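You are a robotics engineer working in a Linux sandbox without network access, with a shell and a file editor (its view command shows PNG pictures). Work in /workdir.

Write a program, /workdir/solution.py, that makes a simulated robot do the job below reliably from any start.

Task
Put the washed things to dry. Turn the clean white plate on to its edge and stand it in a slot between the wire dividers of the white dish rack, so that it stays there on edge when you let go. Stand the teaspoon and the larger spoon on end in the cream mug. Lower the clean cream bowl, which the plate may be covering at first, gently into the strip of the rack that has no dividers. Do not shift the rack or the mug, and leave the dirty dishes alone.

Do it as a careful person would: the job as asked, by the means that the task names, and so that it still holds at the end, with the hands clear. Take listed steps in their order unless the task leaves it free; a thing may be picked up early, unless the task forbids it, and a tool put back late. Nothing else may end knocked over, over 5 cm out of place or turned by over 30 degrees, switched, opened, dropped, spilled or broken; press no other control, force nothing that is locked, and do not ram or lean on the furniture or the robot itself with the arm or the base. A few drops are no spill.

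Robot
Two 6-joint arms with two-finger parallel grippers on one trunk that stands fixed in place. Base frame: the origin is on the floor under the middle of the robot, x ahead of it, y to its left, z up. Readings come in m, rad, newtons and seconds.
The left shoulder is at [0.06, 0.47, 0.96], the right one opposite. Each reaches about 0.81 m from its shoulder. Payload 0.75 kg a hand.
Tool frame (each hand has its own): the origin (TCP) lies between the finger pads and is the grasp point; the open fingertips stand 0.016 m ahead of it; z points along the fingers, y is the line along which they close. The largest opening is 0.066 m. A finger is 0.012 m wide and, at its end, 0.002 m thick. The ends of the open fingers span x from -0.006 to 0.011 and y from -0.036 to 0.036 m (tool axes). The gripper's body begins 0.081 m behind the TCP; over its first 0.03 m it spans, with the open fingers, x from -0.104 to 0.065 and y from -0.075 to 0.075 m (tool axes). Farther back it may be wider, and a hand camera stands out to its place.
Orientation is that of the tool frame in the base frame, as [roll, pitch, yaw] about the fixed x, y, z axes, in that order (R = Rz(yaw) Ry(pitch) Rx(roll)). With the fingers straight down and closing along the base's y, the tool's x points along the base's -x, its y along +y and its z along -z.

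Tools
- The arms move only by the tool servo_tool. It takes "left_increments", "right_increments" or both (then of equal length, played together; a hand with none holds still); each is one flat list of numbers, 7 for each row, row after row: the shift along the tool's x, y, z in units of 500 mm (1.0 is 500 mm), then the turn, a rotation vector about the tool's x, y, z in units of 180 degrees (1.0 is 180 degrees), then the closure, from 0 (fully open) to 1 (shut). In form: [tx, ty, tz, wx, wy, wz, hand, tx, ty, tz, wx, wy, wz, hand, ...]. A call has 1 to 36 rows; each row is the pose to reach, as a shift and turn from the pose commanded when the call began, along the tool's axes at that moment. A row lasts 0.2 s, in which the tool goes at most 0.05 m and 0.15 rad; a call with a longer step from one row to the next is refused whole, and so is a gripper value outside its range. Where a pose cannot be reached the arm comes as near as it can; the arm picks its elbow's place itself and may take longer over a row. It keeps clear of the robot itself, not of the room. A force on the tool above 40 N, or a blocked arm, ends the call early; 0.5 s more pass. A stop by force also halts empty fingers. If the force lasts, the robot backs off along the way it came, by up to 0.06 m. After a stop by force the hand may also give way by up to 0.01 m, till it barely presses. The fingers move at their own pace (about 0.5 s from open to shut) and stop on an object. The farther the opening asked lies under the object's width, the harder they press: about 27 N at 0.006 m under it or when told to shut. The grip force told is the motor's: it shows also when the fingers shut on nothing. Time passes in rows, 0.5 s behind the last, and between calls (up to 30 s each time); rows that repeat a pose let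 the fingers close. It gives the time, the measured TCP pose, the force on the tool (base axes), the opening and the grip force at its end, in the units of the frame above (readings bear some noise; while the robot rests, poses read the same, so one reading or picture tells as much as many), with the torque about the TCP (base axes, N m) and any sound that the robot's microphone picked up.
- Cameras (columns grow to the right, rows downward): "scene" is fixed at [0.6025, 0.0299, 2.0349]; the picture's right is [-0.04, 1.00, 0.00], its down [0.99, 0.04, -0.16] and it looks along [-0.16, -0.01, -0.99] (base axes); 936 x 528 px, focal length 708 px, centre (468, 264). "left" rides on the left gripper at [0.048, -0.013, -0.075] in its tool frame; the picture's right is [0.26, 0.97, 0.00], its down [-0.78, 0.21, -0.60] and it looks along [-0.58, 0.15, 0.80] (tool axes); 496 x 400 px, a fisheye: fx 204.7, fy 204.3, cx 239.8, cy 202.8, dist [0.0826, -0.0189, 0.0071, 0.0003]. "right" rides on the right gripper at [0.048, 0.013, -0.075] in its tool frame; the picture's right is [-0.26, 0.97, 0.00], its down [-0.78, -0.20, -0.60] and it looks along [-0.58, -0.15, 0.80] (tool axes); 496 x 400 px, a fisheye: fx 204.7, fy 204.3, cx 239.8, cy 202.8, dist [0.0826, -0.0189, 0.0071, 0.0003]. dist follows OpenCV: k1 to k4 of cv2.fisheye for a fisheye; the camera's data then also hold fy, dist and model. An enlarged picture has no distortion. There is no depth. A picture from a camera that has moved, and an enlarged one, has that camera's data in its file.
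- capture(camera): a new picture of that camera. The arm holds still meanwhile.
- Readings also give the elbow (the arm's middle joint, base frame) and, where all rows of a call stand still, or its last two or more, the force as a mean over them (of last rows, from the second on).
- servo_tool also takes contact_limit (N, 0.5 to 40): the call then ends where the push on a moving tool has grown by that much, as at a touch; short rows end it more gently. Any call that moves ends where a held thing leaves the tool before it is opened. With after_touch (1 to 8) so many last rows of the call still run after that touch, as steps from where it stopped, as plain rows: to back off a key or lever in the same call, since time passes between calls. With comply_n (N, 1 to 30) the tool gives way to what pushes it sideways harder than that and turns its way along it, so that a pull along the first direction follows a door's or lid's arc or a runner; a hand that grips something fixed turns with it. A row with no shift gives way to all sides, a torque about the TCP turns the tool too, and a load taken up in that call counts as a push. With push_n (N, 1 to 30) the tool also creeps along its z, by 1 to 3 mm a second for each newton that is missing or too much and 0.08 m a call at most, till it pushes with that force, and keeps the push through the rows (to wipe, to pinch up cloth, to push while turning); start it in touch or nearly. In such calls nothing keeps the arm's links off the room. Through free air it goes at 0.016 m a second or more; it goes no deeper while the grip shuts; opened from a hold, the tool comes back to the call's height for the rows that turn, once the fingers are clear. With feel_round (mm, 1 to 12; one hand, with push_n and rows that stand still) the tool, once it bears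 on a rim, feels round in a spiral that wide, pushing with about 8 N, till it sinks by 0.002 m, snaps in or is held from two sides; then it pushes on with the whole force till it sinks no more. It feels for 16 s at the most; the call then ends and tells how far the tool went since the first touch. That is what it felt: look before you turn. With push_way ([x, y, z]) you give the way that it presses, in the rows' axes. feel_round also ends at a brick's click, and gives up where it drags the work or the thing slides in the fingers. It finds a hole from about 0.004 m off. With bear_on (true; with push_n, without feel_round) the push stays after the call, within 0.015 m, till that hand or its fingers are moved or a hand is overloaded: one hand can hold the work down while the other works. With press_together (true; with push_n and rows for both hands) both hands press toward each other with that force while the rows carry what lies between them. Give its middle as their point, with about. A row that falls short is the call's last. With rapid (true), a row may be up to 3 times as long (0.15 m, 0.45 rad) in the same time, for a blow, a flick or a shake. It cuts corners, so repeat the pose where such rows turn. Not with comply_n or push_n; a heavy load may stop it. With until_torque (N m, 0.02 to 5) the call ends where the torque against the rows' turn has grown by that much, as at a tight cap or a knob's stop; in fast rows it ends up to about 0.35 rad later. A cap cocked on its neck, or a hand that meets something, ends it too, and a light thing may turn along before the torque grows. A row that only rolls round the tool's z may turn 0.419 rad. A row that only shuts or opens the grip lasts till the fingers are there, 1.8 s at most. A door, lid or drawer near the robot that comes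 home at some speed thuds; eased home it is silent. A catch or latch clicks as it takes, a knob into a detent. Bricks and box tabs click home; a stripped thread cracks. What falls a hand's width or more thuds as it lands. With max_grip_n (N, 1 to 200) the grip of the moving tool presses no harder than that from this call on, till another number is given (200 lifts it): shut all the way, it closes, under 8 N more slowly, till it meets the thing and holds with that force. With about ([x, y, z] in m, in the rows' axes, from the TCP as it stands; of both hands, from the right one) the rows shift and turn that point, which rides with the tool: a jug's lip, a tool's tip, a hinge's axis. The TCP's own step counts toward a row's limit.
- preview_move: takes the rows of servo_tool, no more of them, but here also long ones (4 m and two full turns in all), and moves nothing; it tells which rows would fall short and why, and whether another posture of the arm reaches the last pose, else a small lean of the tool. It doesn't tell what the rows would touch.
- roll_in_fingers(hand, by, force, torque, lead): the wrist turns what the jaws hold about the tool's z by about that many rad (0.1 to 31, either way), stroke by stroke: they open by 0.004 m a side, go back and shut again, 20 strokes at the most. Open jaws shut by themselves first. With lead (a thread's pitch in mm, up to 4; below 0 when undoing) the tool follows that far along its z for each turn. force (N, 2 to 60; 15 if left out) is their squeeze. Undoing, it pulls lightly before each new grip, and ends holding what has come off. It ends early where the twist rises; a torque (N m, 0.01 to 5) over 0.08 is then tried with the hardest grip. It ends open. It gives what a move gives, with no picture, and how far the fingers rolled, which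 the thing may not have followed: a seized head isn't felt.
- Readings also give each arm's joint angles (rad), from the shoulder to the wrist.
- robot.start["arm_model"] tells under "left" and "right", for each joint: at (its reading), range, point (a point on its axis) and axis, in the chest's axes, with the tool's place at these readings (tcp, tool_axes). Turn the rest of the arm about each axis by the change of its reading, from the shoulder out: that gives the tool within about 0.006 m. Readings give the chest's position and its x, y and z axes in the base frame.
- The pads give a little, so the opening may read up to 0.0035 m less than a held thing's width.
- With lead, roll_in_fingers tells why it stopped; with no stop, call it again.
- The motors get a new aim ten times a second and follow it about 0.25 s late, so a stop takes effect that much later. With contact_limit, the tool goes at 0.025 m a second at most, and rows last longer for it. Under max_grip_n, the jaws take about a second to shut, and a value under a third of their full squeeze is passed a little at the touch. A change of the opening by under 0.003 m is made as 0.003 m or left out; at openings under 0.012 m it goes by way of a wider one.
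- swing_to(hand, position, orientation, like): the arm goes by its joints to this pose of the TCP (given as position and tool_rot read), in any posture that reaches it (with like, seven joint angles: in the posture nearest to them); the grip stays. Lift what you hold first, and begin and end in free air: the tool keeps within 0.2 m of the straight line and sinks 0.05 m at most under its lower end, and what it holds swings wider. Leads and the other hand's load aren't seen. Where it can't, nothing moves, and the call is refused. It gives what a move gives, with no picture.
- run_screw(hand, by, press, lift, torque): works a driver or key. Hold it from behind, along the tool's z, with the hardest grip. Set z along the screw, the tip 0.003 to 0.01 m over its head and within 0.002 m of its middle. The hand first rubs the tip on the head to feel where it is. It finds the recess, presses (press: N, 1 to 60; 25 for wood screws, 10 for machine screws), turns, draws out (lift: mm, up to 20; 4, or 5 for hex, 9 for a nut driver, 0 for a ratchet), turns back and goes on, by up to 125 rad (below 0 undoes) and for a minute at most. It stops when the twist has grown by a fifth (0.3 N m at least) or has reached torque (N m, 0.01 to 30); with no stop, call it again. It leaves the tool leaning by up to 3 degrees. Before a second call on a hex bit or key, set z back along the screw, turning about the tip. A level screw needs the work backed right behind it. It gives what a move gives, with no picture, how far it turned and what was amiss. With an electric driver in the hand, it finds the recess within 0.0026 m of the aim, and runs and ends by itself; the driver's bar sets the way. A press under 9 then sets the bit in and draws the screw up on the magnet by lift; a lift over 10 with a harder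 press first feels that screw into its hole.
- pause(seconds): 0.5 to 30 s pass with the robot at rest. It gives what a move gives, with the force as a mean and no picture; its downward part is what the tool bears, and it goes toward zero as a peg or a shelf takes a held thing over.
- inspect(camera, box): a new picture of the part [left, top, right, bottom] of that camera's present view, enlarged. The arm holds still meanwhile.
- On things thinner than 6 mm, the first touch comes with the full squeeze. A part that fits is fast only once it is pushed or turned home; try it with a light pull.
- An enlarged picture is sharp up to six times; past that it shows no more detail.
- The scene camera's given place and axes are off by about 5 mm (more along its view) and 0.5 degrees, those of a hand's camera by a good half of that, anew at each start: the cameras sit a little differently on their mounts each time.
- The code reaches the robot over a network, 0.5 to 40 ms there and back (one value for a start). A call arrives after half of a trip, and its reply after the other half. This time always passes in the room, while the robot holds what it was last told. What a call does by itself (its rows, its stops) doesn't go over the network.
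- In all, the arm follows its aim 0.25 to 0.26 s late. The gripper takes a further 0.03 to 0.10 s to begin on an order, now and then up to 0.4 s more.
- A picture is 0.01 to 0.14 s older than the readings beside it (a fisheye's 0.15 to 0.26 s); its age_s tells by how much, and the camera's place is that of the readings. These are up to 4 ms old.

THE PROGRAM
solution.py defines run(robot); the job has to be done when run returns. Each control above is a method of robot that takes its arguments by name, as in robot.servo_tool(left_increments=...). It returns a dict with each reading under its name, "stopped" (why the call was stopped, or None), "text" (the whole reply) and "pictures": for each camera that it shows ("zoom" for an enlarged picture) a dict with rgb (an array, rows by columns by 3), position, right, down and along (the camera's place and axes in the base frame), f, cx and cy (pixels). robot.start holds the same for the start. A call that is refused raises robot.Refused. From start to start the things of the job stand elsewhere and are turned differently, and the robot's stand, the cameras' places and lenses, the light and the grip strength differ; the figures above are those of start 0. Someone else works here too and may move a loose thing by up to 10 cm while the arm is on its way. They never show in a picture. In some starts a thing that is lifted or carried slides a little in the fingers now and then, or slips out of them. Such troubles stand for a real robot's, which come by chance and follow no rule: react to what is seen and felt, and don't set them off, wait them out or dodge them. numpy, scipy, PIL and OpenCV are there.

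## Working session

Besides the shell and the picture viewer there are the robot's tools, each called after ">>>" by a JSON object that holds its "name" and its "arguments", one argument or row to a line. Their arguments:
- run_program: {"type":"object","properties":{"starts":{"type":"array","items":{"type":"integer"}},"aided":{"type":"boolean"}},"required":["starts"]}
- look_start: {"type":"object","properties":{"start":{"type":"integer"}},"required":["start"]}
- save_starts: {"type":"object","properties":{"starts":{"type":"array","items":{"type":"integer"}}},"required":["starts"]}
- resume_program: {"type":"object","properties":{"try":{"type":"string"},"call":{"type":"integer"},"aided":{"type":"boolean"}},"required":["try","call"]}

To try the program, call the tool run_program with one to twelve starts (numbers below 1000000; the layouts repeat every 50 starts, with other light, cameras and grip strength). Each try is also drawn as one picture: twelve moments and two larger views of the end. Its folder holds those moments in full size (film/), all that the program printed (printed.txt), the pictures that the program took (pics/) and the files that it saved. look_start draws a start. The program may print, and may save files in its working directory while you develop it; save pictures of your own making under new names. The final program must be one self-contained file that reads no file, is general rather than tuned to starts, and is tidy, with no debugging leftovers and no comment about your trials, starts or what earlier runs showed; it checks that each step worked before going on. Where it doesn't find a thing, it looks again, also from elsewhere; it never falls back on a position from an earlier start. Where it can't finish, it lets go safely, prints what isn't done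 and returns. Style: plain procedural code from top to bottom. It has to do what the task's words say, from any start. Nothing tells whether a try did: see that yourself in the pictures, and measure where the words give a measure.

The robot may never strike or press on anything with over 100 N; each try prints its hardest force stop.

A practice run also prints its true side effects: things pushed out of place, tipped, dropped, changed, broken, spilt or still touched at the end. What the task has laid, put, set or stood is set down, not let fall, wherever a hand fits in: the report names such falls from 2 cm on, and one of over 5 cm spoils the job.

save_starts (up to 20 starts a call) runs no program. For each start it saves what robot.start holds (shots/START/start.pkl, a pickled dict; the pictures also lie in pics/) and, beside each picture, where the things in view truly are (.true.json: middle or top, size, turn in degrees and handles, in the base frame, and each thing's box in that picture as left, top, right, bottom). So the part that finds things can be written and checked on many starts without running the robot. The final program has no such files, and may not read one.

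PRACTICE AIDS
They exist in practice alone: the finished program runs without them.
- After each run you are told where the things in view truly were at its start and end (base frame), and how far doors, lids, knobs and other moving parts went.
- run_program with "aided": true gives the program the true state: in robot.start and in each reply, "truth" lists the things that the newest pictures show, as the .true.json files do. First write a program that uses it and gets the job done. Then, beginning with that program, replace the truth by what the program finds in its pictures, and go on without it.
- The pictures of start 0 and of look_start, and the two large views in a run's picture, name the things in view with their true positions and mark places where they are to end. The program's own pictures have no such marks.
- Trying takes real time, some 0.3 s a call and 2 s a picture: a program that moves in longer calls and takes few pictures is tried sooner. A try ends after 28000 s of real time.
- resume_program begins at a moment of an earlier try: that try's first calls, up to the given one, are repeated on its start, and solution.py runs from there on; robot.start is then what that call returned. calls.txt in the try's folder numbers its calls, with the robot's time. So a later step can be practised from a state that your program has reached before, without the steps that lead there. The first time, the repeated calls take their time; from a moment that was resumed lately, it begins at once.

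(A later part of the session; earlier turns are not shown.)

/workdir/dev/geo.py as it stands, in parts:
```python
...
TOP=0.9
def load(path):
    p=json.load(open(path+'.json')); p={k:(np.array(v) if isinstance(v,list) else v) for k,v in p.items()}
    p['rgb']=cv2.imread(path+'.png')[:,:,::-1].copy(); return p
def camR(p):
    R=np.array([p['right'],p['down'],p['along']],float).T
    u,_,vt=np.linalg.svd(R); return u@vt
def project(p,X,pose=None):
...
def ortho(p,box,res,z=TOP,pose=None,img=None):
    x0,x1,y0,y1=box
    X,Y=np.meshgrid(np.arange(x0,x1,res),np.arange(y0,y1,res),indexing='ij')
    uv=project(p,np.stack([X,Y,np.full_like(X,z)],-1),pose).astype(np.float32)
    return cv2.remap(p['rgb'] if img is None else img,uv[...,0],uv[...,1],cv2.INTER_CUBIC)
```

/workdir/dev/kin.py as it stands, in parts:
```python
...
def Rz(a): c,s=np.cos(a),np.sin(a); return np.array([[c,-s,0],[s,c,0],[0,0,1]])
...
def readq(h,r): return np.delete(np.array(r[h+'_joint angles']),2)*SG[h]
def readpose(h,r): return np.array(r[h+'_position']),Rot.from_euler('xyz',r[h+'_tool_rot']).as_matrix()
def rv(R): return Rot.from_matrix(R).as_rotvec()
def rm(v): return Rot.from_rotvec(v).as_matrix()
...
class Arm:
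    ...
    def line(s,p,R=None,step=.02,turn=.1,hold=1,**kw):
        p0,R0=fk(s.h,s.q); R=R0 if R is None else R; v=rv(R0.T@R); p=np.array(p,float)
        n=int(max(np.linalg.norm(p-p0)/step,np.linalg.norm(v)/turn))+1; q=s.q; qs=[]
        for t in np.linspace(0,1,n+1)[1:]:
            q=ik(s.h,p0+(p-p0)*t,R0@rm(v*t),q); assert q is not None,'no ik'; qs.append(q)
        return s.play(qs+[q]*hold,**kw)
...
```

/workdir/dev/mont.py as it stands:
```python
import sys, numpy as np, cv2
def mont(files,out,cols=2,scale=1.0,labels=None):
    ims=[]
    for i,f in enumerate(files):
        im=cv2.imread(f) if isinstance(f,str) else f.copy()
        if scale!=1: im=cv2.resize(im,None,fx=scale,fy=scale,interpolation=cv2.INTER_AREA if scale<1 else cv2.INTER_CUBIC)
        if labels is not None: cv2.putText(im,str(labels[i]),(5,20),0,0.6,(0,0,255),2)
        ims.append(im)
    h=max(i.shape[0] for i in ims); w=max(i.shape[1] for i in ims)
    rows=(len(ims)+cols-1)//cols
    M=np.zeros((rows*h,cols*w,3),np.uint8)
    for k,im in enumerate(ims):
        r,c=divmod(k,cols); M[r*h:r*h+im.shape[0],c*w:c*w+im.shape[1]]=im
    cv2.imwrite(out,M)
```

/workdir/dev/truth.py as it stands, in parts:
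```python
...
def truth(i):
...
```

```bash
cd /workdir; cut -c1-170 runs/006_start0/out.txt; cat > dev/lg.py <<'E'
import pickle,glob,numpy as np
def rundir(n): return glob.glob('/workdir/runs/%03d_*'%n)[0]
def pics(n): return [e for e in pickle.load(open(rundir(n)+'/log.pkl','rb')) if e['kind']=='pic']
E
python3 - <<'E'
import sys; sys.path.insert(0,'/workdir/dev')
from lg import *; from mont import mont
P=pics(6)
a=[e for e in P if e['tag'][0]=='l']
mont([e['pic']['rgb'][:,:,::-1].copy() for e in a],'view/a.png',4,0.9,[e['tag'] for e in a])
a=[e for e in P if e['tag'][0]=='r' and e['tag']!='ref']
mont([e['pic']['rgb'][:,:,::-1].copy() for e in a],'view/b.png',4,0.9,[e['tag'] for e in a])
import cv2
cv2.imwrite('view/c.png',[e for e in P if e['tag']=='hand'][0]['pic']['rgb'][:,:,::-1])
E
```

```text
l0 p [0.4167 0.4018 1.1195] dq [ 2. -5.  5.  2.  8.  4.] dp [-3.3  1.8 -0.5] F [-12.3, 3.3, -7.3] T [-0.05, 0.36, -0.06] w 0.0661 0.1
l1 p [0.4205 0.3024 1.0543] dq [  5.  -2. -13.   3.  12.   5.] dp [0.5 2.4 4.3] F [1.5, 0.2, 5.5] T [0.02, 0.34, -0.05] w 0.0661 0.0
l2 p [0.3609 0.198  1.1298] dq [ -7.  13. -16.   9.   9.  -2.] dp [ 0.9 -2.  -0.2] F [-1.9, 2.5, 0.1] T [0.15, 0.32, -0.06] w 0.0661 0.0
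l3 p [0.4217 0.1167 1.1405] dq [ -7.  25.  -9.  11.   8. -12.] dp [ 1.7 -3.3 -9.5] F [8.3, -7.3, 6.4] T [0.18, 0.33, 0.01] w 0.0661 0.0
l4 p [0.4485 0.149  1.199 ] dq [-6.  4. -1.  7.  6. -0.] dp [-1.5 -1.  -1. ] F [-7.1, 13.0, -9.8] T [-0.19, -0.08, -0.25] w 0.0661 0.0
l5 p [0.4488 0.1481 1.1986] dq [-8.  7. -5.  9.  8. -4.] dp [-1.2 -1.9 -1.4] F [-7.3, 9.5, -8.0] T [-0.12, -0.26, -0.09] w 0.0661 0.1
l6 p [0.4331 0.3981 1.0961] dq [ -8.  21. -11.  12.   7.  -3.] dp [ 3.1 -1.9 -3.9] F [9.0, -2.9, 3.1] T [0.18, 0.05, -0.01] w 0.0661 0.1
l7 p [0.4214 0.4007 1.0365] dq [ 4. 12. -5. 15.  6. -9.] dp [ 1.4  0.7 -3.5] F [12.5, -1.6, -0.6] T [0.13, 0.33, -0.07] w 0.0661 0.1
l8 p [0.4204 0.4009 1.0053] dq [  1. -12.  -7. -10.   9.  17.] dp [0.4 0.9 5.3] F [-0.6, 0.8, 7.4] T [-0.01, 0.33, 0.01] w 0.0661 0.1
l9 p [0.4186 0.4011 1.0315] dq [  1.  12.   9. -21.   1.  24.] dp [-1.4  1.1 -8.5] F [3.4, -1.7, -10.0] T [-0.01, -0.34, 0.0] w 0.0661 0.1
l10 p [0.4197 0.3995 1.0345] dq [-1. 10.  4. -4.  1.  7.] dp [-0.3 -0.5 -5.5] F [3.1, -1.8, -1.8] T [0.0, 0.25, -0.03] w 0.0661 0.1
l11 p [0.4198 0.3995 1.0352] dq [-3. 10.  2. -9.  1. 14.] dp [-0.2 -0.5 -4.8] F [2.4, -1.7, -1.3] T [-0.03, 0.19, 0.05] w 0.0661 0.0
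l12 p [0.4196 0.4002 1.0045] dq [ -1. -12.  -4. -10.   6.  14.] dp [-0.4  0.2  4.5] F [0.9, 1.8, 8.3] T [0.13, 0.37, -0.08] w 0.0661 0.1
l13 p [0.4189 0.3986 1.0891] dq [ -6.  11.  19.   5. -10. -10.] dp [ -1.1  -1.4 -10.9] F [3.2, -2.8, -8.6] T [0.02, -0.28, -0.01] w 0.0661 0.0
r0 p [ 0.4481 -0.401   1.1019] dq [-2. -2. -5. -2. 11.  0.] dp [-1.9 -1.   1.9] F [-16.6, -4.2, -10.3] T [0.05, 0.28, 0.04] w 0.0661 0.0
r1 p [ 0.4525 -0.3598  1.0048] dq [  1.   2. -16.  -3.   6.   3.] dp [2.5 0.2 4.8] F [3.1, 0.2, 6.7] T [-0.06, 0.39, 0.06] w 0.0661 0.0
r2 p [ 0.4512 -0.3988  0.9571] dq [  4.  -7. -14.  -3.  12.   5.] dp [1.2 1.2 7.1] F [2.6, 2.2, 6.8] T [-0.04, 0.4, -0.08] w 0.0661 0.2
r3 p [ 0.451  -0.3999  0.9521] dq [ 2. -1. -7. -5.  2.  1.] dp [1.  0.1 2.1] F [-3.4, -0.5, 0.1] T [0.08, -0.23, 0.01] w 0.0661 0.2
r4 p [ 0.4505 -0.4192  0.9509] dq [ 4. 28. -7. -6.  3.  3.] dp [ 0.5  0.8 -9.1] F [16.2, -1.2, 0.1] T [0.03, 0.37, 0.21] w 0.0661 0.0
r5 p [ 0.4495 -0.4212  1.0502] dq [-3. -4.  5. -1. -3. -1.] dp [-0.5 -1.2  0.2] F [-24.0, -2.7, -10.3] T [0.14, -0.4, 0.01] w 0.0661 0.1
r6 p [ 0.5039 -0.4206  1.0715] dq [-4. 27. -9.  4.  4. -3.] dp [ 3.9 -0.6 -8.5] F [15.2, 3.1, 4.8] T [-0.16, 0.42, -0.06] w 0.0661 0.1
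r7 p [ 0.5477 -0.4201  1.0796] dq [ 1. -4.  4.  2.  4. -9.] dp [-2.3 -0.1 -0.4] F [-15.0, -0.1, -7.5] T [-0.05, -0.41, 0.12] w 0.0661 0.0
r8 p [ 0.3603 -0.2015  1.1274] dq [ 0.  1.  9. -9. -2.  5.] dp [ 0.3 -1.5 -2.6] F [-14.2, -13.6, -14.3] T [0.2, -0.35, -0.05] w 0.0661 0.0
r9 p [ 0.4193 -0.1024  1.1464] dq [  3.   2.   2. -12.  11.   4.] dp [-0.7 -2.4 -3.6] F [-12.8, -15.3, -13.2] T [-0.14, 0.18, -0.01] w 0.0661 0.1
```

View /workdir/view/a.png

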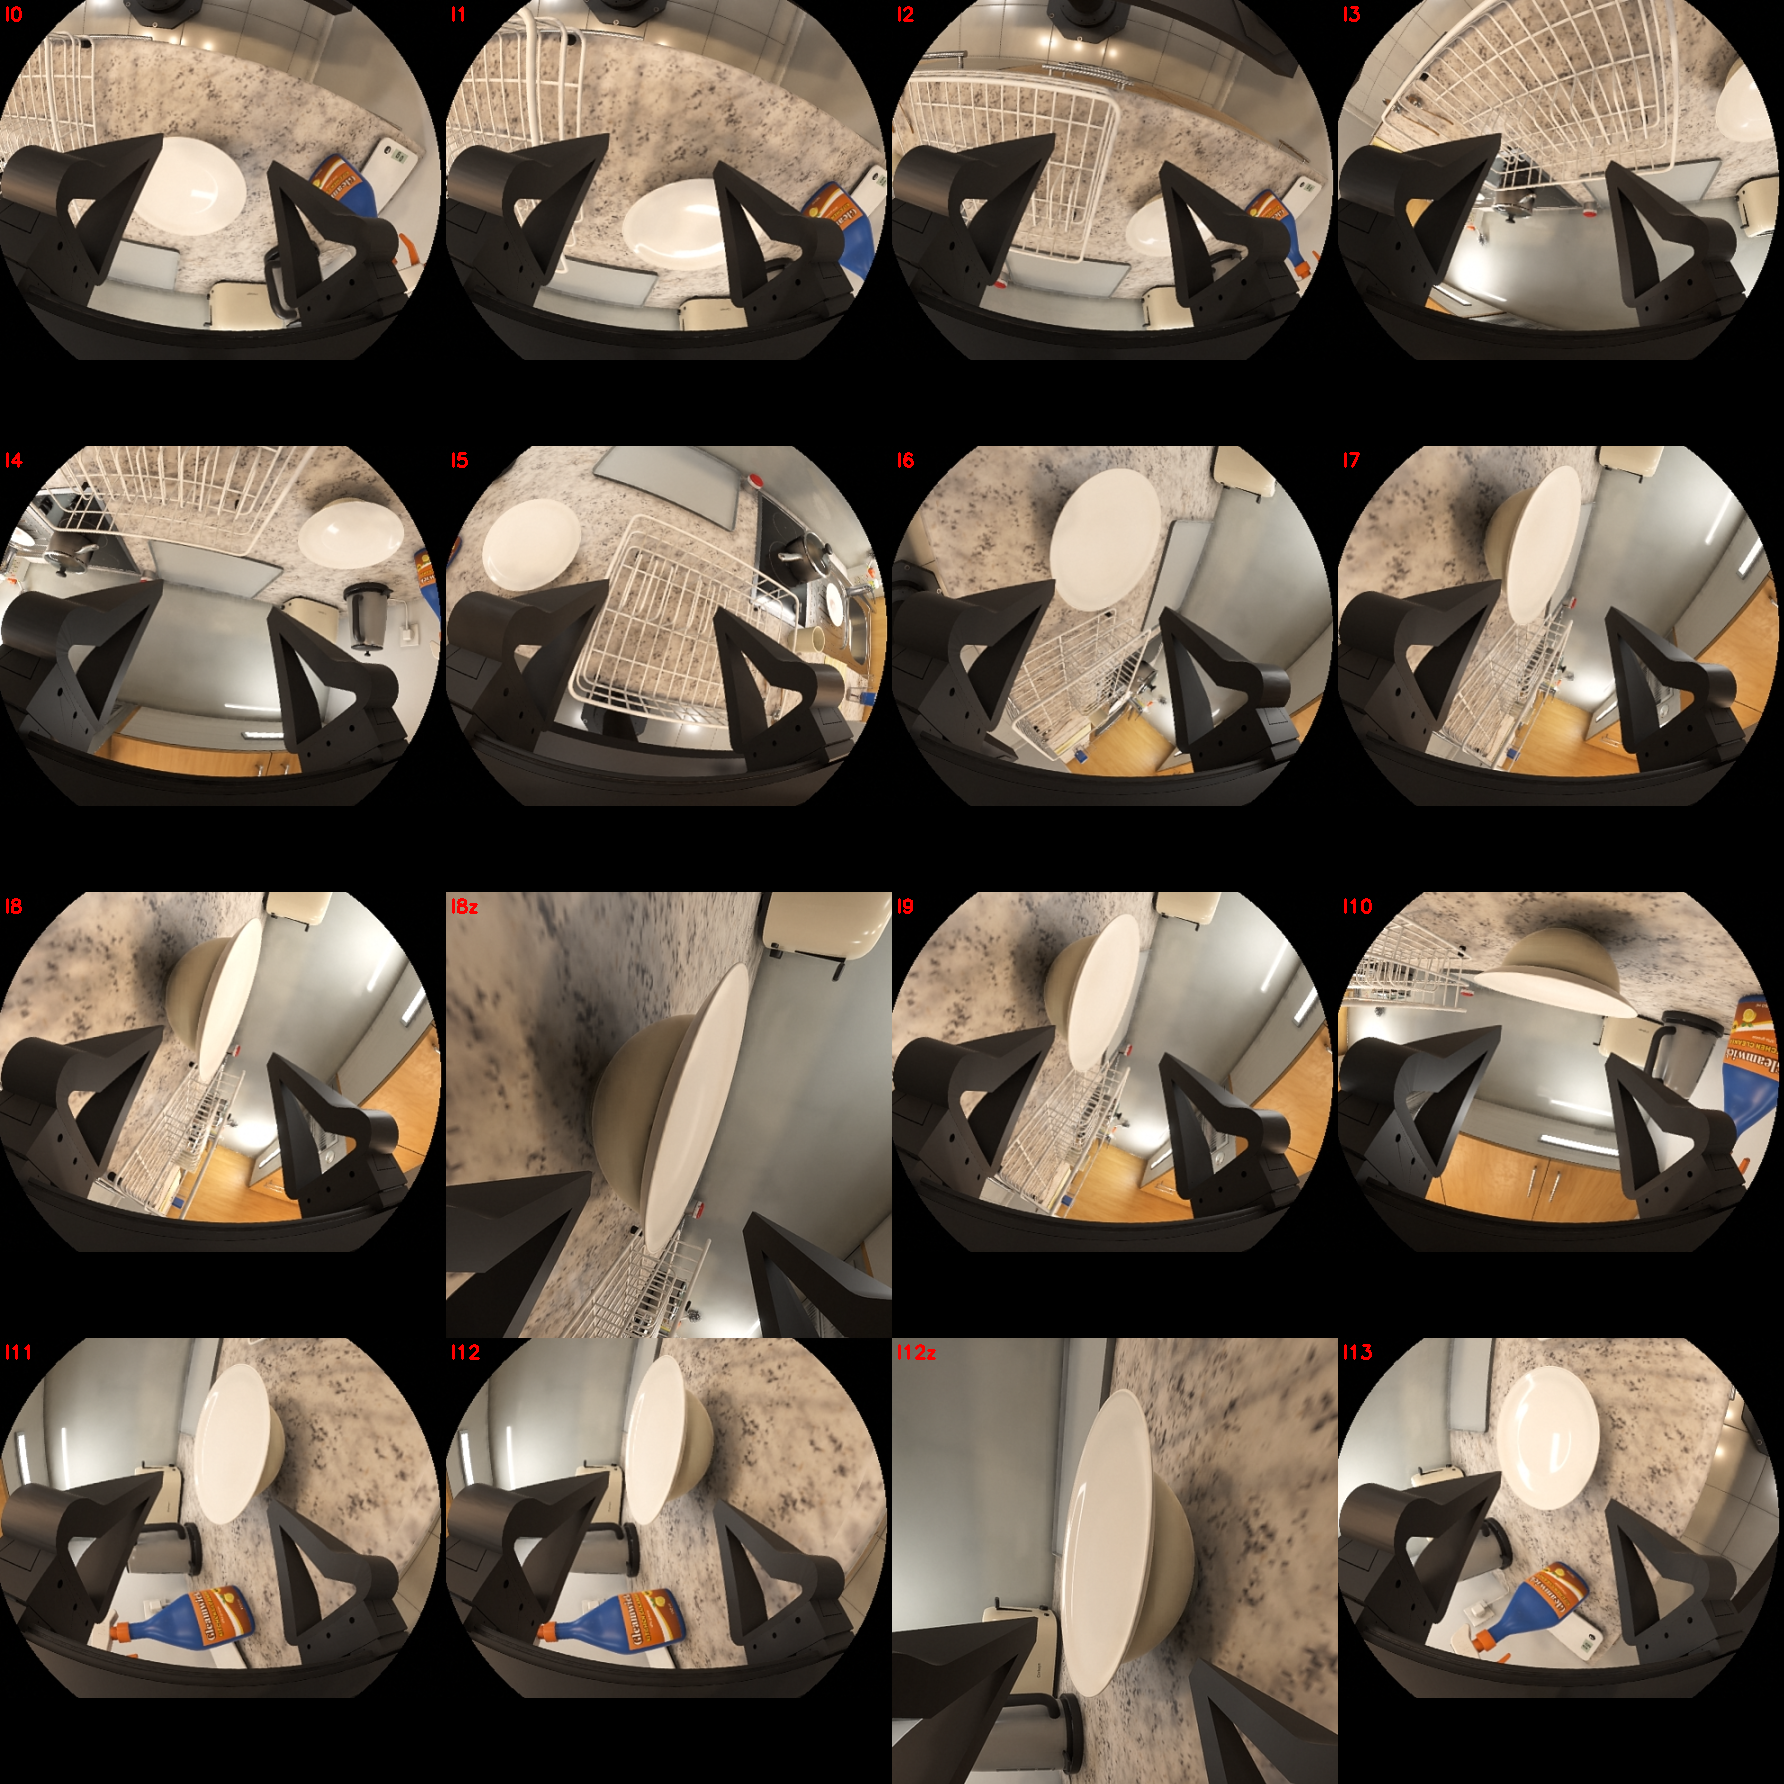

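View /workdir/view/b.png

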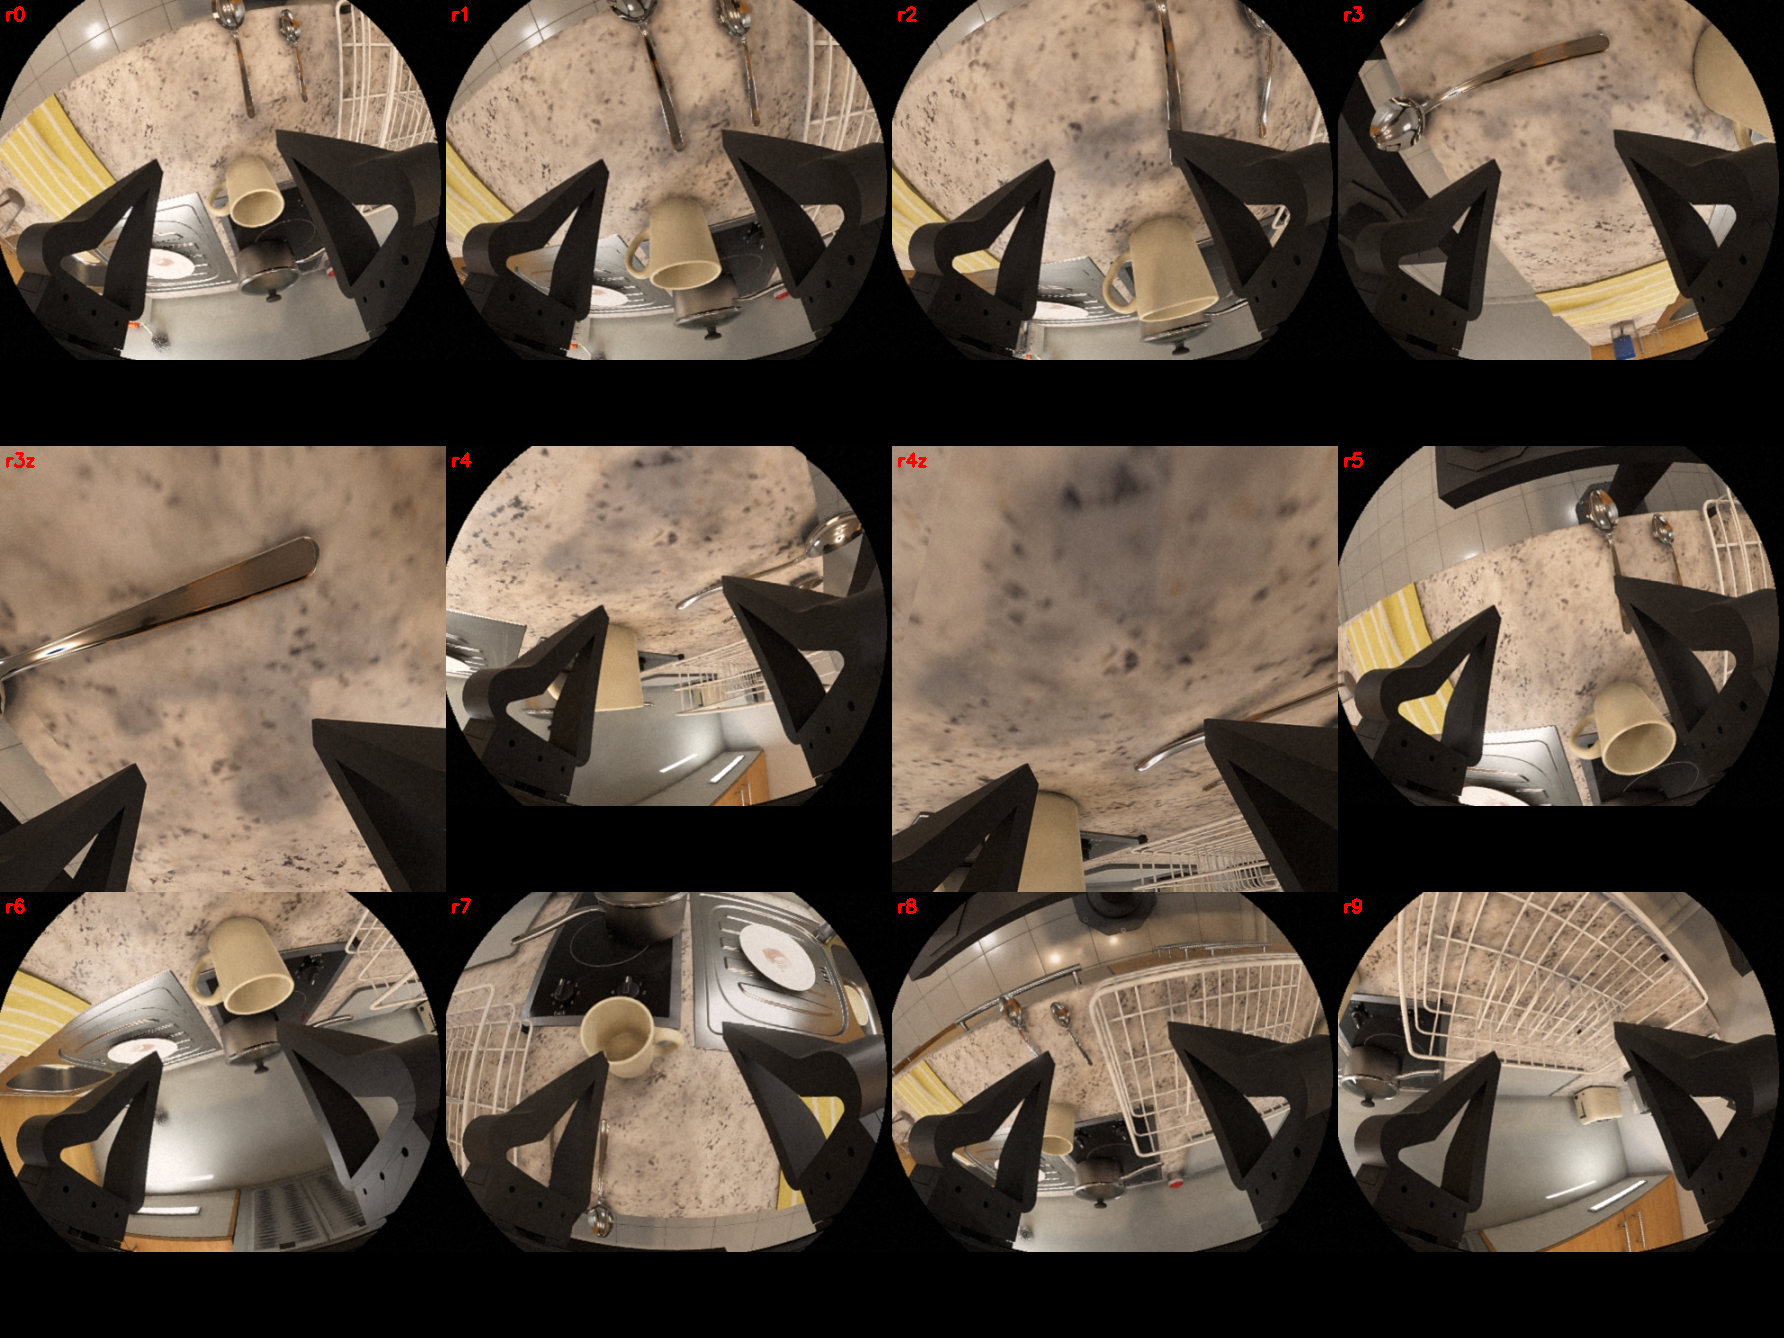

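```bash
cd /workdir; cat > dev/reg.py <<'E'
from geo import *
from kin import rv,rm
BOX=(0.1,1.0,-0.8,0.8); RES=0.001
def bandpass(g,ok,s1,s2):
    w=ok.astype(np.float32); g=np.log(g.astype(np.float32)+12)*w
    b=lambda a,s: cv2.GaussianBlur(a,(0,0),s)
    return (b(g,s1)/(b(w,s1)+1e-4)-b(g,s2)/(b(w,s2)+1e-4))*w
def grid(box,res,z=TOP):
    X,Y=np.meshgrid(box[0]+res*np.arange(round((box[1]-box[0])/res)),box[2]+res*np.arange(round((box[3]-box[2])/res)),indexing='ij')
    return np.stack([X,Y,np.full_like(X,z)],-1)
def warp(p,pose,G):
    uv=project(p,G,pose).astype(np.float32)
    g=p['rgb'].mean(2).astype(np.float32)
    ok=np.ones(g.shape,np.uint8)
    if p.get('model')=='fisheye' or p.get('hand'):
        dark=(cv2.GaussianBlur(g,(0,0),1.5)<0.45*np.percentile(g,80)).astype(np.uint8)
        ok=1-cv2.dilate(cv2.morphologyEx(dark,cv2.MORPH_OPEN,np.ones((7,7))),np.ones((7,7)))
    ok=cv2.remap(ok,uv[...,0],uv[...,1],cv2.INTER_NEAREST)>0
    v=G-pose[0]; d=np.linalg.norm(v,axis=-1)
    size=d*d/np.abs(v[...,2])/p['f']
    return cv2.remap(g,uv[...,0],uv[...,1],cv2.INTER_LINEAR,borderMode=cv2.BORDER_REPLICATE),ok,size
def make_map(refs,poses=None):
    G=grid(BOX,RES); M=np.zeros(G.shape[:2],np.float32); best=np.full(M.shape,np.inf)
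    for i,p in enumerate(refs):
        g,ok,size=warp(p,(p['position'],camR(p)) if poses is None else poses[i],G)
        b=bandpass(g,ok,.8,5); use=ok&(size<best); M[use]=b[use]; best[use]=size[use]
    return M
def matches(p,pose,M,k,half,reach,maxsize):
    res=RES*k
    Mk=M if k==1 else cv2.resize(M,None,fx=1/k,fy=1/k,interpolation=cv2.INTER_AREA)
    o=np.array([BOX[0],BOX[2]])+RES*(k-1)/2
    i0=np.maximum(((pose[0][:2]-.4-o)/res).astype(int),0); i1=np.minimum(((pose[0][:2]+.4-o)/res).astype(int),Mk.shape)
    G=grid((o[0]+i0[0]*res,o[0]+i1[0]*res,o[1]+i0[1]*res,o[1]+i1[1]*res),res)
    g,ok,size=warp(p,pose,G); ok&=size<maxsize
    B=bandpass(g,ok,.8/k**.5,5/k)
    good=cv2.erode(ok.astype(np.uint8),np.ones((2*half+1,)*2),borderValue=0)
    step=max(half,int(np.sqrt(good.sum()/500)))
    A=[];W=[];S=[]
    for i,j in np.argwhere(good[::step,::step])*step:
        a,b=i+i0[0],j+i0[1]; r=half+reach
        if a<r or b<r or a+r>=Mk.shape[0] or b+r>=Mk.shape[1]: continue
        c=cv2.matchTemplate(Mk[a-r:a+r+1,b-r:b+r+1],B[i-half:i+half+1,j-half:j+half+1],cv2.TM_CCOEFF_NORMED)
        _,m,_,(x,y)=cv2.minMaxLoc(c)
        if m<.45 or min(x,y)==0 or max(x,y)==2*reach: continue
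        dy=.5*(c[y-1,x]-c[y+1,x])/(c[y-1,x]-2*m+c[y+1,x]-1e-9); dx=.5*(c[y,x-1]-c[y,x+1])/(c[y,x-1]-2*m+c[y,x+1]-1e-9)
        A.append(G[i,j]); W.append(G[i,j]+[(y+dy-reach)*res,(x+dx-reach)*res,0]); S.append(size[i,j])
    return np.array(A).reshape(-1,3),np.array(W).reshape(-1,3),np.array(S)
def hit(c,d): return c+d*((TOP-c[2])/d[:,2])[:,None]
def fitpose(prior,pose,A,W,S,tol,sig=(.008,.06)):
    d=(A-pose[0])@pose[1]; n=len(d)
    sc=np.maximum(S/.0015,1)[:,None]
    x0=np.r_[pose[0]-prior[0],rv(pose[1]@prior[1].T)]; sg=np.repeat(sig,3)
    res=lambda x:(hit(prior[0]+x[:3],d@(rm(x[3:])@prior[1]).T)-W)[:,:2]/sc
    r0=res(x0); J=np.stack([(res(x0+e*1e-5)-r0)/1e-5 for e in np.eye(6)],-1)
    idx=np.random.default_rng(0).integers(n,size=(1500,3))
    Js=J[idx].reshape(-1,6,6); rs=r0[idx].reshape(-1,6); lam=np.diag((tol/3/sg)**2)
    X=-np.linalg.solve(Js.transpose(0,2,1)@Js+lam,(np.einsum('sij,si->sj',Js,rs)+lam@x0)[...,None])[...,0]
    e=np.linalg.norm(r0[None]+np.einsum('nij,sj->sni',J,X),axis=-1)
    x=x0+X[np.argmin(np.minimum(e,tol).sum(1)+tol*.1*(((X+x0)/sg)**2).sum(1))]
    for _ in range(3):
        inl=np.linalg.norm(res(x),axis=1)<tol
        x=least_squares(lambda x:np.r_[res(x)[inl].ravel()/(tol/3),x/sg],x).x
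    return (prior[0]+x[:3],rm(x[3:])@prior[1]),inl,np.sqrt((res(x)[inl]**2).mean()) if inl.any() else 0
def register(p,M,prior=None,verbose=False):
    prior=prior or (p['position'],camR(p)); pose=prior; info=[]
    for k,half,reach,tol,ms in((2,10,24,.005,.004),(1,14,8,.002,.004),(1,12,3,.001,.003)):
        A,W,S=matches(p,pose,M,k,half,reach,ms)
        if len(A)<6: return None,info
        pose,inl,rms=fitpose(prior,pose,A,W,S,tol); info.append((int(inl.sum()),len(A),round(float(rms*1000),2)))
    return pose,info
E
python3 - <<'E'
import sys,time; sys.path.insert(0,'/workdir/dev')
from reg import *; from lg import *; from kin import *
np.set_printoptions(precision=1,suppress=True,linewidth=200)
P=pics(6); refs=[e['pic'] for e in P if e['tag']=='ref']
M=make_map(refs); cv2.imwrite('view/a.png',128+M*600)
out={}
for e in P:
    if e['cam']=='scene': continue
    p=e['pic']; p['hand']=1; t=time.time(); pose,info=register(p,M)
    if pose is None: print(e['tag'],info); continue
    tp,tR=readpose(e['h'],e['r']); dR=pose[1]@camR(p).T
    tt=pose[0]+dR@(tp-p['position'])
    out[e['tag']]=pose
    print('%5s'%e['tag'],'dcam',(pose[0]-p['position'])*1000,'dtcp',(tt-tp)*1000,'rot',np.degrees(rv(dR)),'intool',np.degrees(tR.T@rv(dR)),info[-1],'%.1fs'%(time.time()-t))
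pickle.dump(out,open('dev/poses6.pkl','wb'))
E
```

```text
   l0 dcam [7.2 4.3 5.5] dtcp [8.4 1.2 5.8] rot [-0.9 -0.6 -2.3] intool [ 0.9 -0.6  2.3] (222, 234, 0.2) 0.5s
   l1 dcam [6.9 3.3 5.2] dtcp [7.7 0.2 5.3] rot [-0.9 -0.3 -2.2] intool [ 1.  -0.3  2.2] (222, 235, 0.22) 0.4s
   l2 dcam [4.7 4.  4.9] dtcp [5.3 0.8 4.9] rot [-0.9 -0.1 -2.3] intool [ 0.9 -0.1  2.3] (114, 138, 0.2) 0.5s
   l3 dcam [ -0.4   7.3 -12.3] dtcp [ -1.4   5.1 -11.7] rot [ 0.3 -0.6 -2. ] intool [ 0.5 -0.3  2.1] (144, 211, 0.34) 0.5s
   l4 dcam [2.7 1.6 0.3] dtcp [ 3.1 -1.6  0.4] rot [ 0.7  0.  -2.2] intool [1.1 0.  2.1] (87, 143, 0.31) 0.4s
   l5 dcam [11.2  6.3  7.6] dtcp [9.7 6.2 7.3] rot [ 0.4  0.4 -2.2] intool [-1.2 -0.6  1.9] (98, 144, 0.38) 0.5s
   l6 dcam [9.6 8.3 5.2] dtcp [8.2 7.4 4.8] rot [ 0.7 -0.4 -1.7] intool [-0.3 -0.6  1.7] (93, 95, 0.18) 0.4s
   l7 dcam [9.4 7.8 4.6] dtcp [8.9 7.8 2.5] rot [ 1.7  0.2 -0.3] intool [0.5 0.3 1.7] (19, 20, 0.17) 0.2s
l8 []
  l8z dcam [7.8 9.4 3.1] dtcp [7.3 9.1 2.2] rot [ 1.2 -0.4 -0.6] intool [-0.2 -0.1  1.4] (32, 33, 0.13) 0.2s
   l9 dcam [12.1  9.6  6. ] dtcp [11.2  9.5  3. ] rot [ 1.4  1.4 -0.5] intool [ 1.6 -0.1  1.2] (24, 24, 0.18) 0.2s
  l10 dcam [ 4.5  8.3 -2.5] dtcp [ 4.   6.2 -0.7] rot [ 0.8 -1.2 -1.2] intool [ 0.8 -1.   1.4] (18, 18, 0.13) 0.2s
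  l11 dcam [6.6 2.7 3.8] dtcp [7.4 2.7 5.4] rot [ 1.1 -0.7 -0.6] intool [0.5 0.1 1.4] (140, 145, 0.14) 0.3s
  l12 dcam [6.3 2.7 3.7] dtcp [7.2 2.5 5.4] rot [ 1.  -0.8 -0.6] intool [0.7 0.2 1.2] (132, 135, 0.13) 0.3s
 l12z dcam [6.  2.2 3.5] dtcp [6.9 2.1 5.4] rot [ 1.1 -0.9 -0.6] intool [0.7 0.1 1.3] (101, 103, 0.15) 0.3s
  l13 dcam [7.6 0.4 5.2] dtcp [ 9.5 -0.4  6.3] rot [ 0.5 -0.8 -1.6] intool [0.7 0.6 1.6] (237, 251, 0.21) 0.4s
   r0 dcam [ 1.4 -0.7 -3.9] dtcp [ 4.7  2.5 -2.2] rot [ 3.1 -2.7 -1. ] intool [-3.1 -2.7  1. ] (273, 305, 0.27) 0.5s
   r1 dcam [ 2.9  1.7 -3. ] dtcp [ 5.4  4.1 -1.7] rot [ 3.1 -2.2 -1.8] intool [-3.1 -2.2  1.8] (360, 402, 0.21) 0.4s
   r2 dcam [ 2.7  1.3 -3.8] dtcp [ 5.5  2.9 -2.1] rot [ 2.8 -2.6 -2.2] intool [-2.8 -2.6  2.2] (261, 273, 0.19) 0.3s
   r3 dcam [ 2. -1.  1.] dtcp [ 3.4  3.2 -1.8] rot [ 2.8 -2.4 -2.2] intool [-2.4  2.8  2.2] (235, 242, 0.19) 0.3s
  r3z dcam [ 1.9 -0.9  0.7] dtcp [ 3.3  3.2 -2. ] rot [ 2.7 -2.4 -2.2] intool [-2.4  2.7  2.2] (122, 124, 0.16) 0.2s
   r4 dcam [ 2.8 -0.3 -1. ] dtcp [ 8.9 -3.1  2.9] rot [ 1.4 -2.6 -4. ] intool [ 3.3 -2.6  2.7] (190, 192, 0.13) 0.2s
  r4z dcam [ 3.  -0.4 -1.2] dtcp [ 9.  -3.   2.7] rot [ 1.4 -2.6 -4. ] intool [ 3.3 -2.6  2.6] (157, 160, 0.15) 0.2s
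   r5 dcam [-1.5 -3.2 -6.8] dtcp [ 2.5  1.3 -7.1] rot [ 3.  -2.8 -1.4] intool [-3.3 -2.8 -0.3] (252, 282, 0.27) 0.4s
   r6 dcam [2.4 0.3 1.3] dtcp [ 2.9 -0.9  4.7] rot [ 2.9 -2.7 -1.4] intool [-1.1 -2.7  3. ] (184, 212, 0.18) 0.4s
   r7 dcam [-3.2 -5.9  2.5] dtcp [ 0.8 -1.7  3.2] rot [ 3.  -2.6 -1.3] intool [0.2 2.9 3. ] (262, 292, 0.23) 0.5s
   r8 dcam [ 2.7  3.  -1.1] dtcp [ 3.4  7.4 -1.4] rot [ 3.8 -0.7 -0.6] intool [-3.8 -0.6  0.6] (101, 129, 0.25) 0.5s
   r9 dcam [ -0.2   2.  -15.6] dtcp [  0.7   3.8 -12. ] rot [ 3.7 -0.5 -0.7] intool [-1.6 -3.   1.7] (166, 214, 0.36) 0.4s[ WARN:0@1.662] global loadsave.cpp:1063 imwrite_ Unsupported depth image for selected encoder is fallbacked to CV_8U.
```

```bash
cd /workdir
python3 - <<'E'
import sys,time; sys.path.insert(0,'/workdir/dev')
from reg import *; from lg import *; from mont import mont
P=pics(6); refs=[e['pic'] for e in P if e['tag']=='ref']
p=refs[1]
ims=[]
for z in (0.922,1.021):
    im=ortho(p,(0.3,0.7,-0.25,0.25),0.0005,z)[:,:,::-1].copy()
    for k in range(0,1000,100): cv2.line(im,(k,0),(k,12),(0,0,255),1); cv2.putText(im,'%.2f'%(k*.0005-.25),(k,24),0,.4,(0,0,255))
    for k in range(0,800,100): cv2.line(im,(0,k),(12,k),(0,0,255),1); cv2.putText(im,'%.2f'%(k*.0005+.3),(14,k),0,.4,(0,0,255))
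    ims.append(im)
mont(ims,'view/a.png',2)
im=cv2.imread('shots/4/pics/000_scene.png')[170:420,380:800]; cv2.imwrite('view/b.png',cv2.resize(im,None,fx=3,fy=3,interpolation=cv2.INTER_CUBIC))
E
```

```text
(no output)
```

View /workdir/view/a.png

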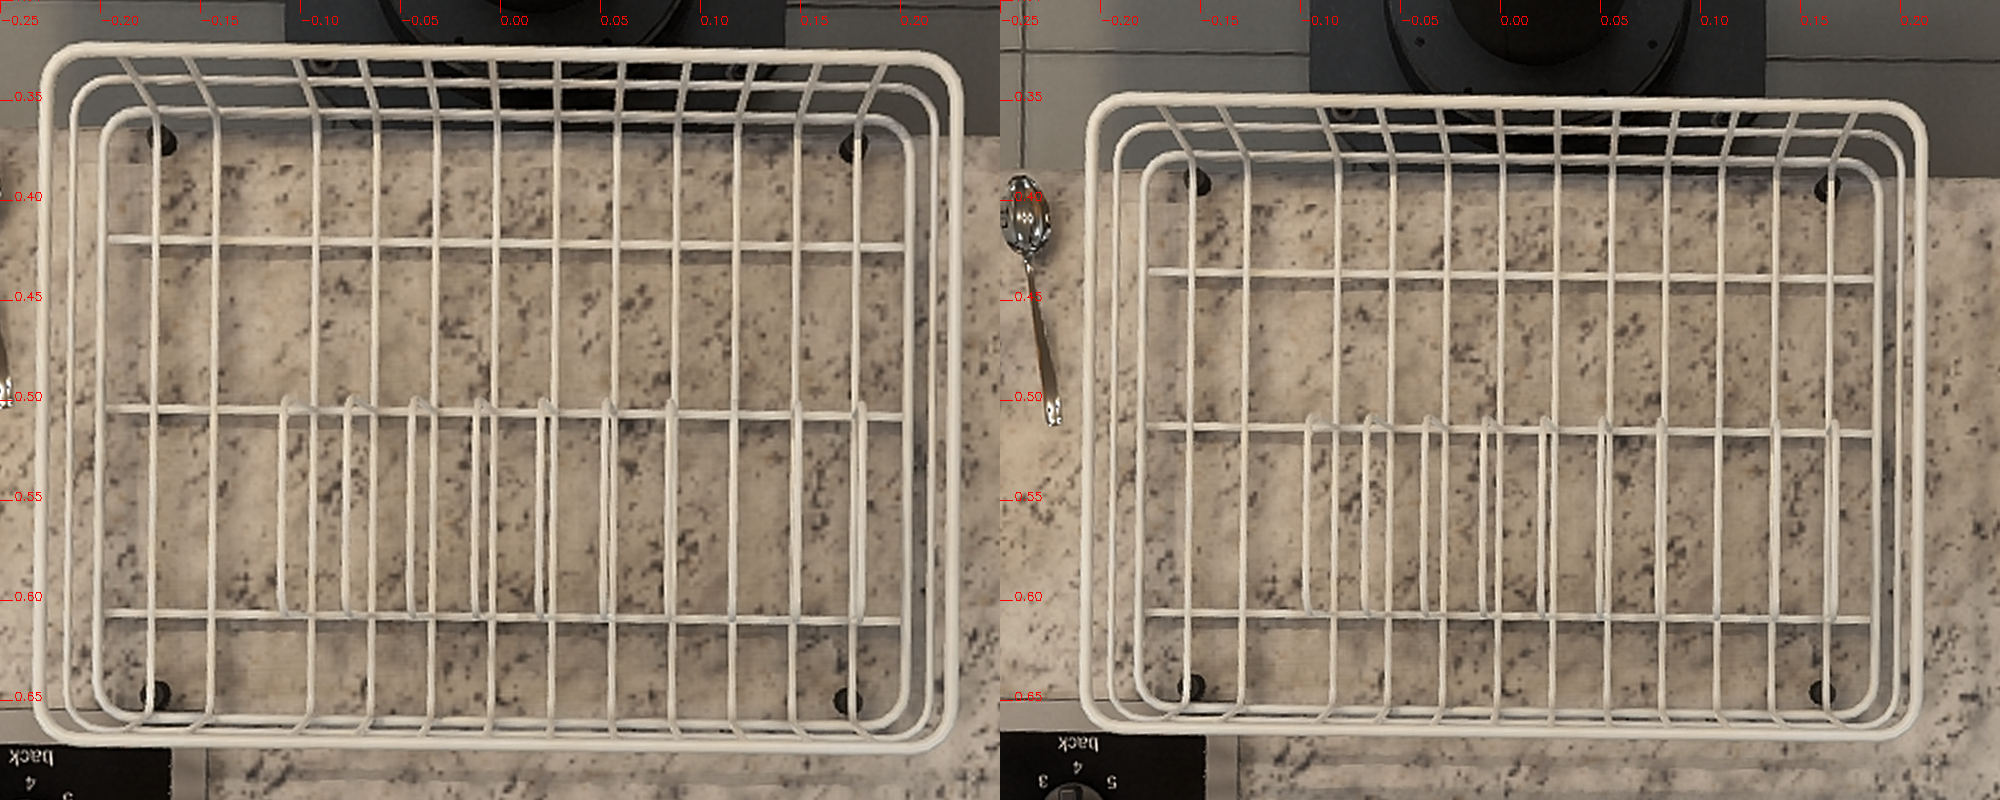

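View /workdir/view/b.png

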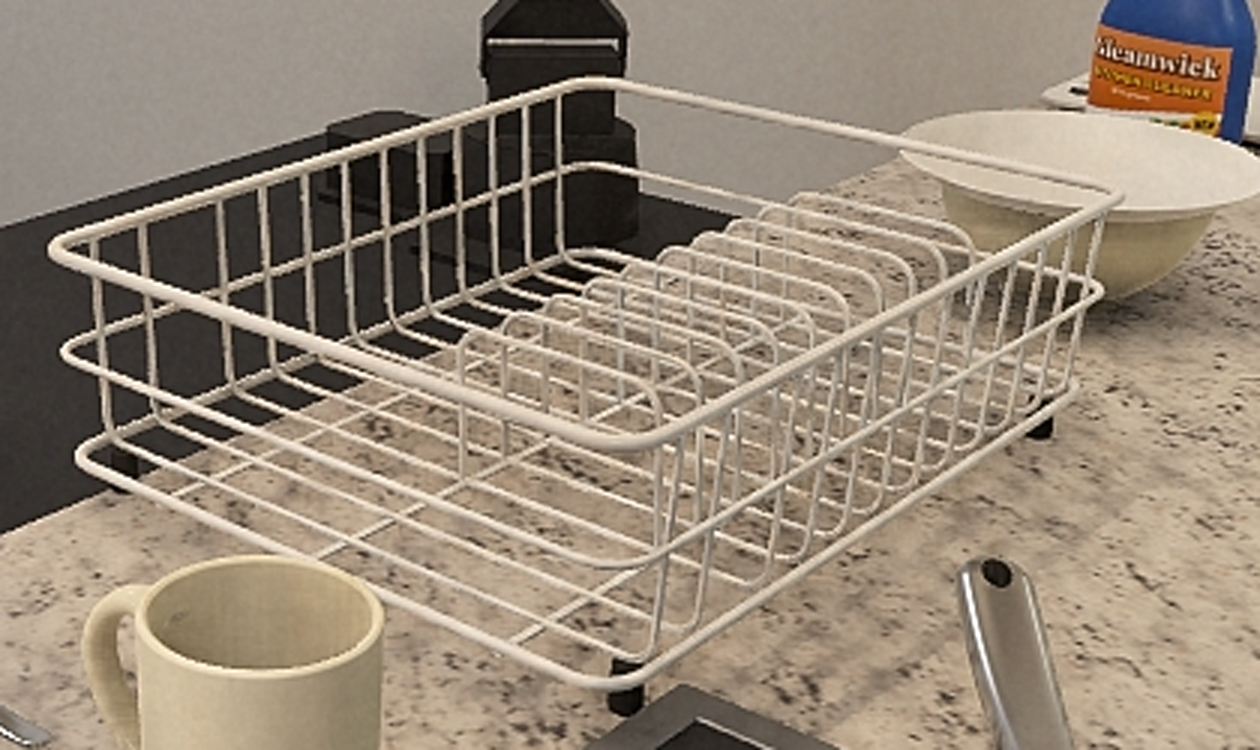

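```bash
cd /workdir; cat > dev/rackfit.py <<'E'
import sys; sys.path.insert(0,'/workdir/dev')
from reg import *; from lg import *; from truth import truth
from kin import Rz
from scipy.ndimage import map_coordinates, gaussian_filter1d
names='At Bt zt Am Bm zm Ab Bb zb zr zl a1 a2 a3 zd Ar0 Ar1 b0 b1 b2 pitch d0 d1'.split()
x0=np.array([.157,.207,1.022,.154,.204,.972,.151,.201,.917,.922,.918,-.087,-.002,.102,.99,.148,.155,-.175,-.145,-.095,.03,-.002,.102])
def segs(x):
    P=dict(zip(names,x)); S=[]
    def add(p,q,n,w):
        p=np.array(p);q=np.array(q)
        for k in range(n): S.append((p+(q-p)*k/n,p+(q-p)*(k+1)/n,w))
    for A,B,z,w in((P['At'],P['Bt'],P['zt'],.006),(P['Am'],P['Bm'],P['zm'],.004),(P['Ab'],P['Bb'],P['zb'],.005)):
        for s in(-1,1):
            add([s*A,-.175,z],[s*A,.175,z],6,w); add([-.125,s*B,z],[.125,s*B,z],4,w)
    bs=[P['b0'],P['b1']]+[P['b2']+P['pitch']*k for k in range(10)]
    for b in bs:
        add([-.135,b,P['zr']],[.135,b,P['zr']],4,.004)
        for s in(-1,1): add([s*P['Ar0'],b,.935],[s*P['Ar1'],b,1.015],2,.004)
    for a in('a1','a2','a3'): add([P[a],-.19,P['zl']],[P[a],.19,P['zl']],6,.004)
    for b in bs[2:]:
        add([.02,b,P['zd']],[.08,b,P['zd']],1,.004)
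        for a in('d0','d1'): add([P[a],b,.925],[P[a],b,.97],1,.004)
    return np.array([s[0] for s in S]),np.array([s[1] for s in S]),np.array([s[2] for s in S])
def measure(p,pose,A,B,w,reach):
    t=np.linspace(0,1,24)[None,:,None]; uv=project(p,A[:,None]+(B-A)[:,None]*t,pose)
    d=uv[:,-1]-uv[:,0]; L=np.linalg.norm(d,axis=1); n=np.c_[-d[:,1],d[:,0]]/(L[:,None]+1e-9)
    wp=w*p['f']/np.linalg.norm((A+B)/2-pose[0],axis=1)
    o=np.arange(-reach-8,reach+8.1,.5); S=uv[:,:,None]+n[:,None,None]*o[None,None,:,None]
    g=p['rgb'][:,:,2].astype(np.float32); I=map_coordinates(g,[S[...,1],S[...,0]],order=1,cval=np.nan)
    prof=np.median(I,1); off=np.zeros(len(A)); sc=off.copy()
    for i in range(len(A)):
        if not np.isfinite(prof[i]).all() or L[i]<8: continue
        s=max(wp[i]/2.5,.7)*2; r=-gaussian_filter1d(prof[i],s,order=2)*s*s; r=r[16:-16]; k=np.argmax(r)
        if 0<k<len(r)-1: off[i]=o[16+k]+.25*(r[k-1]-r[k+1])/(r[k-1]-2*r[k]+r[k+1]); sc[i]=r[k]
    mid=project(p,(A+B)/2,pose)
    return mid+n*off[:,None],n,sc
if __name__=='__main__':
    views=[]
    for s in range(40):
        T=truth(s)['strip']; yaw=np.radians(T['yaw']+90); R=Rz(yaw); c=np.array(T['top'])+R@[.083,0,0]; c[2]=0
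        p=load(f'/workdir/shots/{s}/pics/000_scene'); pose=(R.T@(p['position']-c),R.T@camR(p))
        A,B,w=segs(x0); g=p['rgb'][:,:,2].astype(np.float32); r=cv2.GaussianBlur(g,(0,0),.9)-cv2.GaussianBlur(g,(0,0),2.5)
        uv=project(p,(A[:,None]+(B-A)[:,None]*np.linspace(0,1,8)[None,:,None]).reshape(-1,3),pose)
        best=max(((map_coordinates(r,[uv[:,1]+dy,uv[:,0]+dx],order=1).mean(),dx,dy) for dx in range(-20,21) for dy in range(-20,21)))
        pose=(pose[0],pose[1]@rm(np.array([best[2],-best[1],0])/p['f']))
        views.append([p,pose])
    x=x0.copy()
    for it,reach in enumerate((4,4,3,3,2,2)):
        A,B,w=segs(x); obs=[measure(p,pose,A,B,w,reach) for p,pose in views]
        def res(v,k,mid,ob):
            p,pose=views[k]; uv=project(p,mid,(pose[0]+v[:3],rm(v[3:])@pose[1]))
            return np.r_[((uv-ob[0])*ob[1]).sum(1)*(ob[2]>3),v[:3]/.008*.2,v[3:]/.01*.2]
        def full(z):
            A,B,w=segs(z[:len(x)]); mid=(A+B)/2
            return np.r_[np.concatenate([res(z[len(x)+6*k:len(x)+6*k+6],k,mid,obs[k]) for k in range(len(views))]),(z[2]-1.022)*1e4,(z[20]-.03)*1e5,(z[19]+.095)*1e4]
        z=least_squares(full,np.r_[x,np.zeros(6*len(views))],loss='cauchy',f_scale=.3,x_scale=.001,max_nfev=8).x
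        x=z[:len(x)]
        for k in range(len(views)):
            v=z[len(x)+6*k:][:6]; views[k][1]=(views[k][1][0]+v[:3],rm(v[3:])@views[k][1][1])
        r=full(np.r_[x,np.zeros(6*len(views))]); print(np.median(np.abs(r[r!=0])))
    print({n:round(float(v),4) for n,v in zip(names,x)})
    p,pose=views[4]; A,B,w=segs(x); im=cv2.resize(p['rgb'][:,:,::-1],None,fx=3,fy=3,interpolation=cv2.INTER_CUBIC)
    for a,b in zip(project(p,A,pose),project(p,B,pose)): cv2.line(im,tuple((a*3+1).astype(int)),tuple((b*3+1).astype(int)),(0,0,255),1)
    cv2.imwrite('/workdir/view/a.png',im[510:1260,1140:2400])
E
time python3 dev/rackfit.py
```

```text
0.2177849138673622
0.18508058824433224
0.11199592631933541
0.09324213762053155
0.08130583623155305
0.08213955049646668
{'At': 0.1571, 'Bt': 0.2072, 'zt': 1.0221, 'Am': 0.1553, 'Bm': 0.2052, 'zm': 0.9729, 'Ab': 0.1518, 'Bb': 0.2017, 'zb': 0.9218, 'zr': 0.9214, 'zl': 0.9184, 'a1': -0.088, 'a2': -0.0032, 'a3': 0.0992, 'zd': 0.9905, 'Ar0': 0.1506, 'Ar1': 0.1566, 'b0': -0.1748, 'b1': -0.1448, 'b2': -0.0948, 'pitch': 0.03, 'd0': -0.0016, 'd1': 0.0999}
real	0m38.441s
user	0m44.473s
sys	0m0.934s
```

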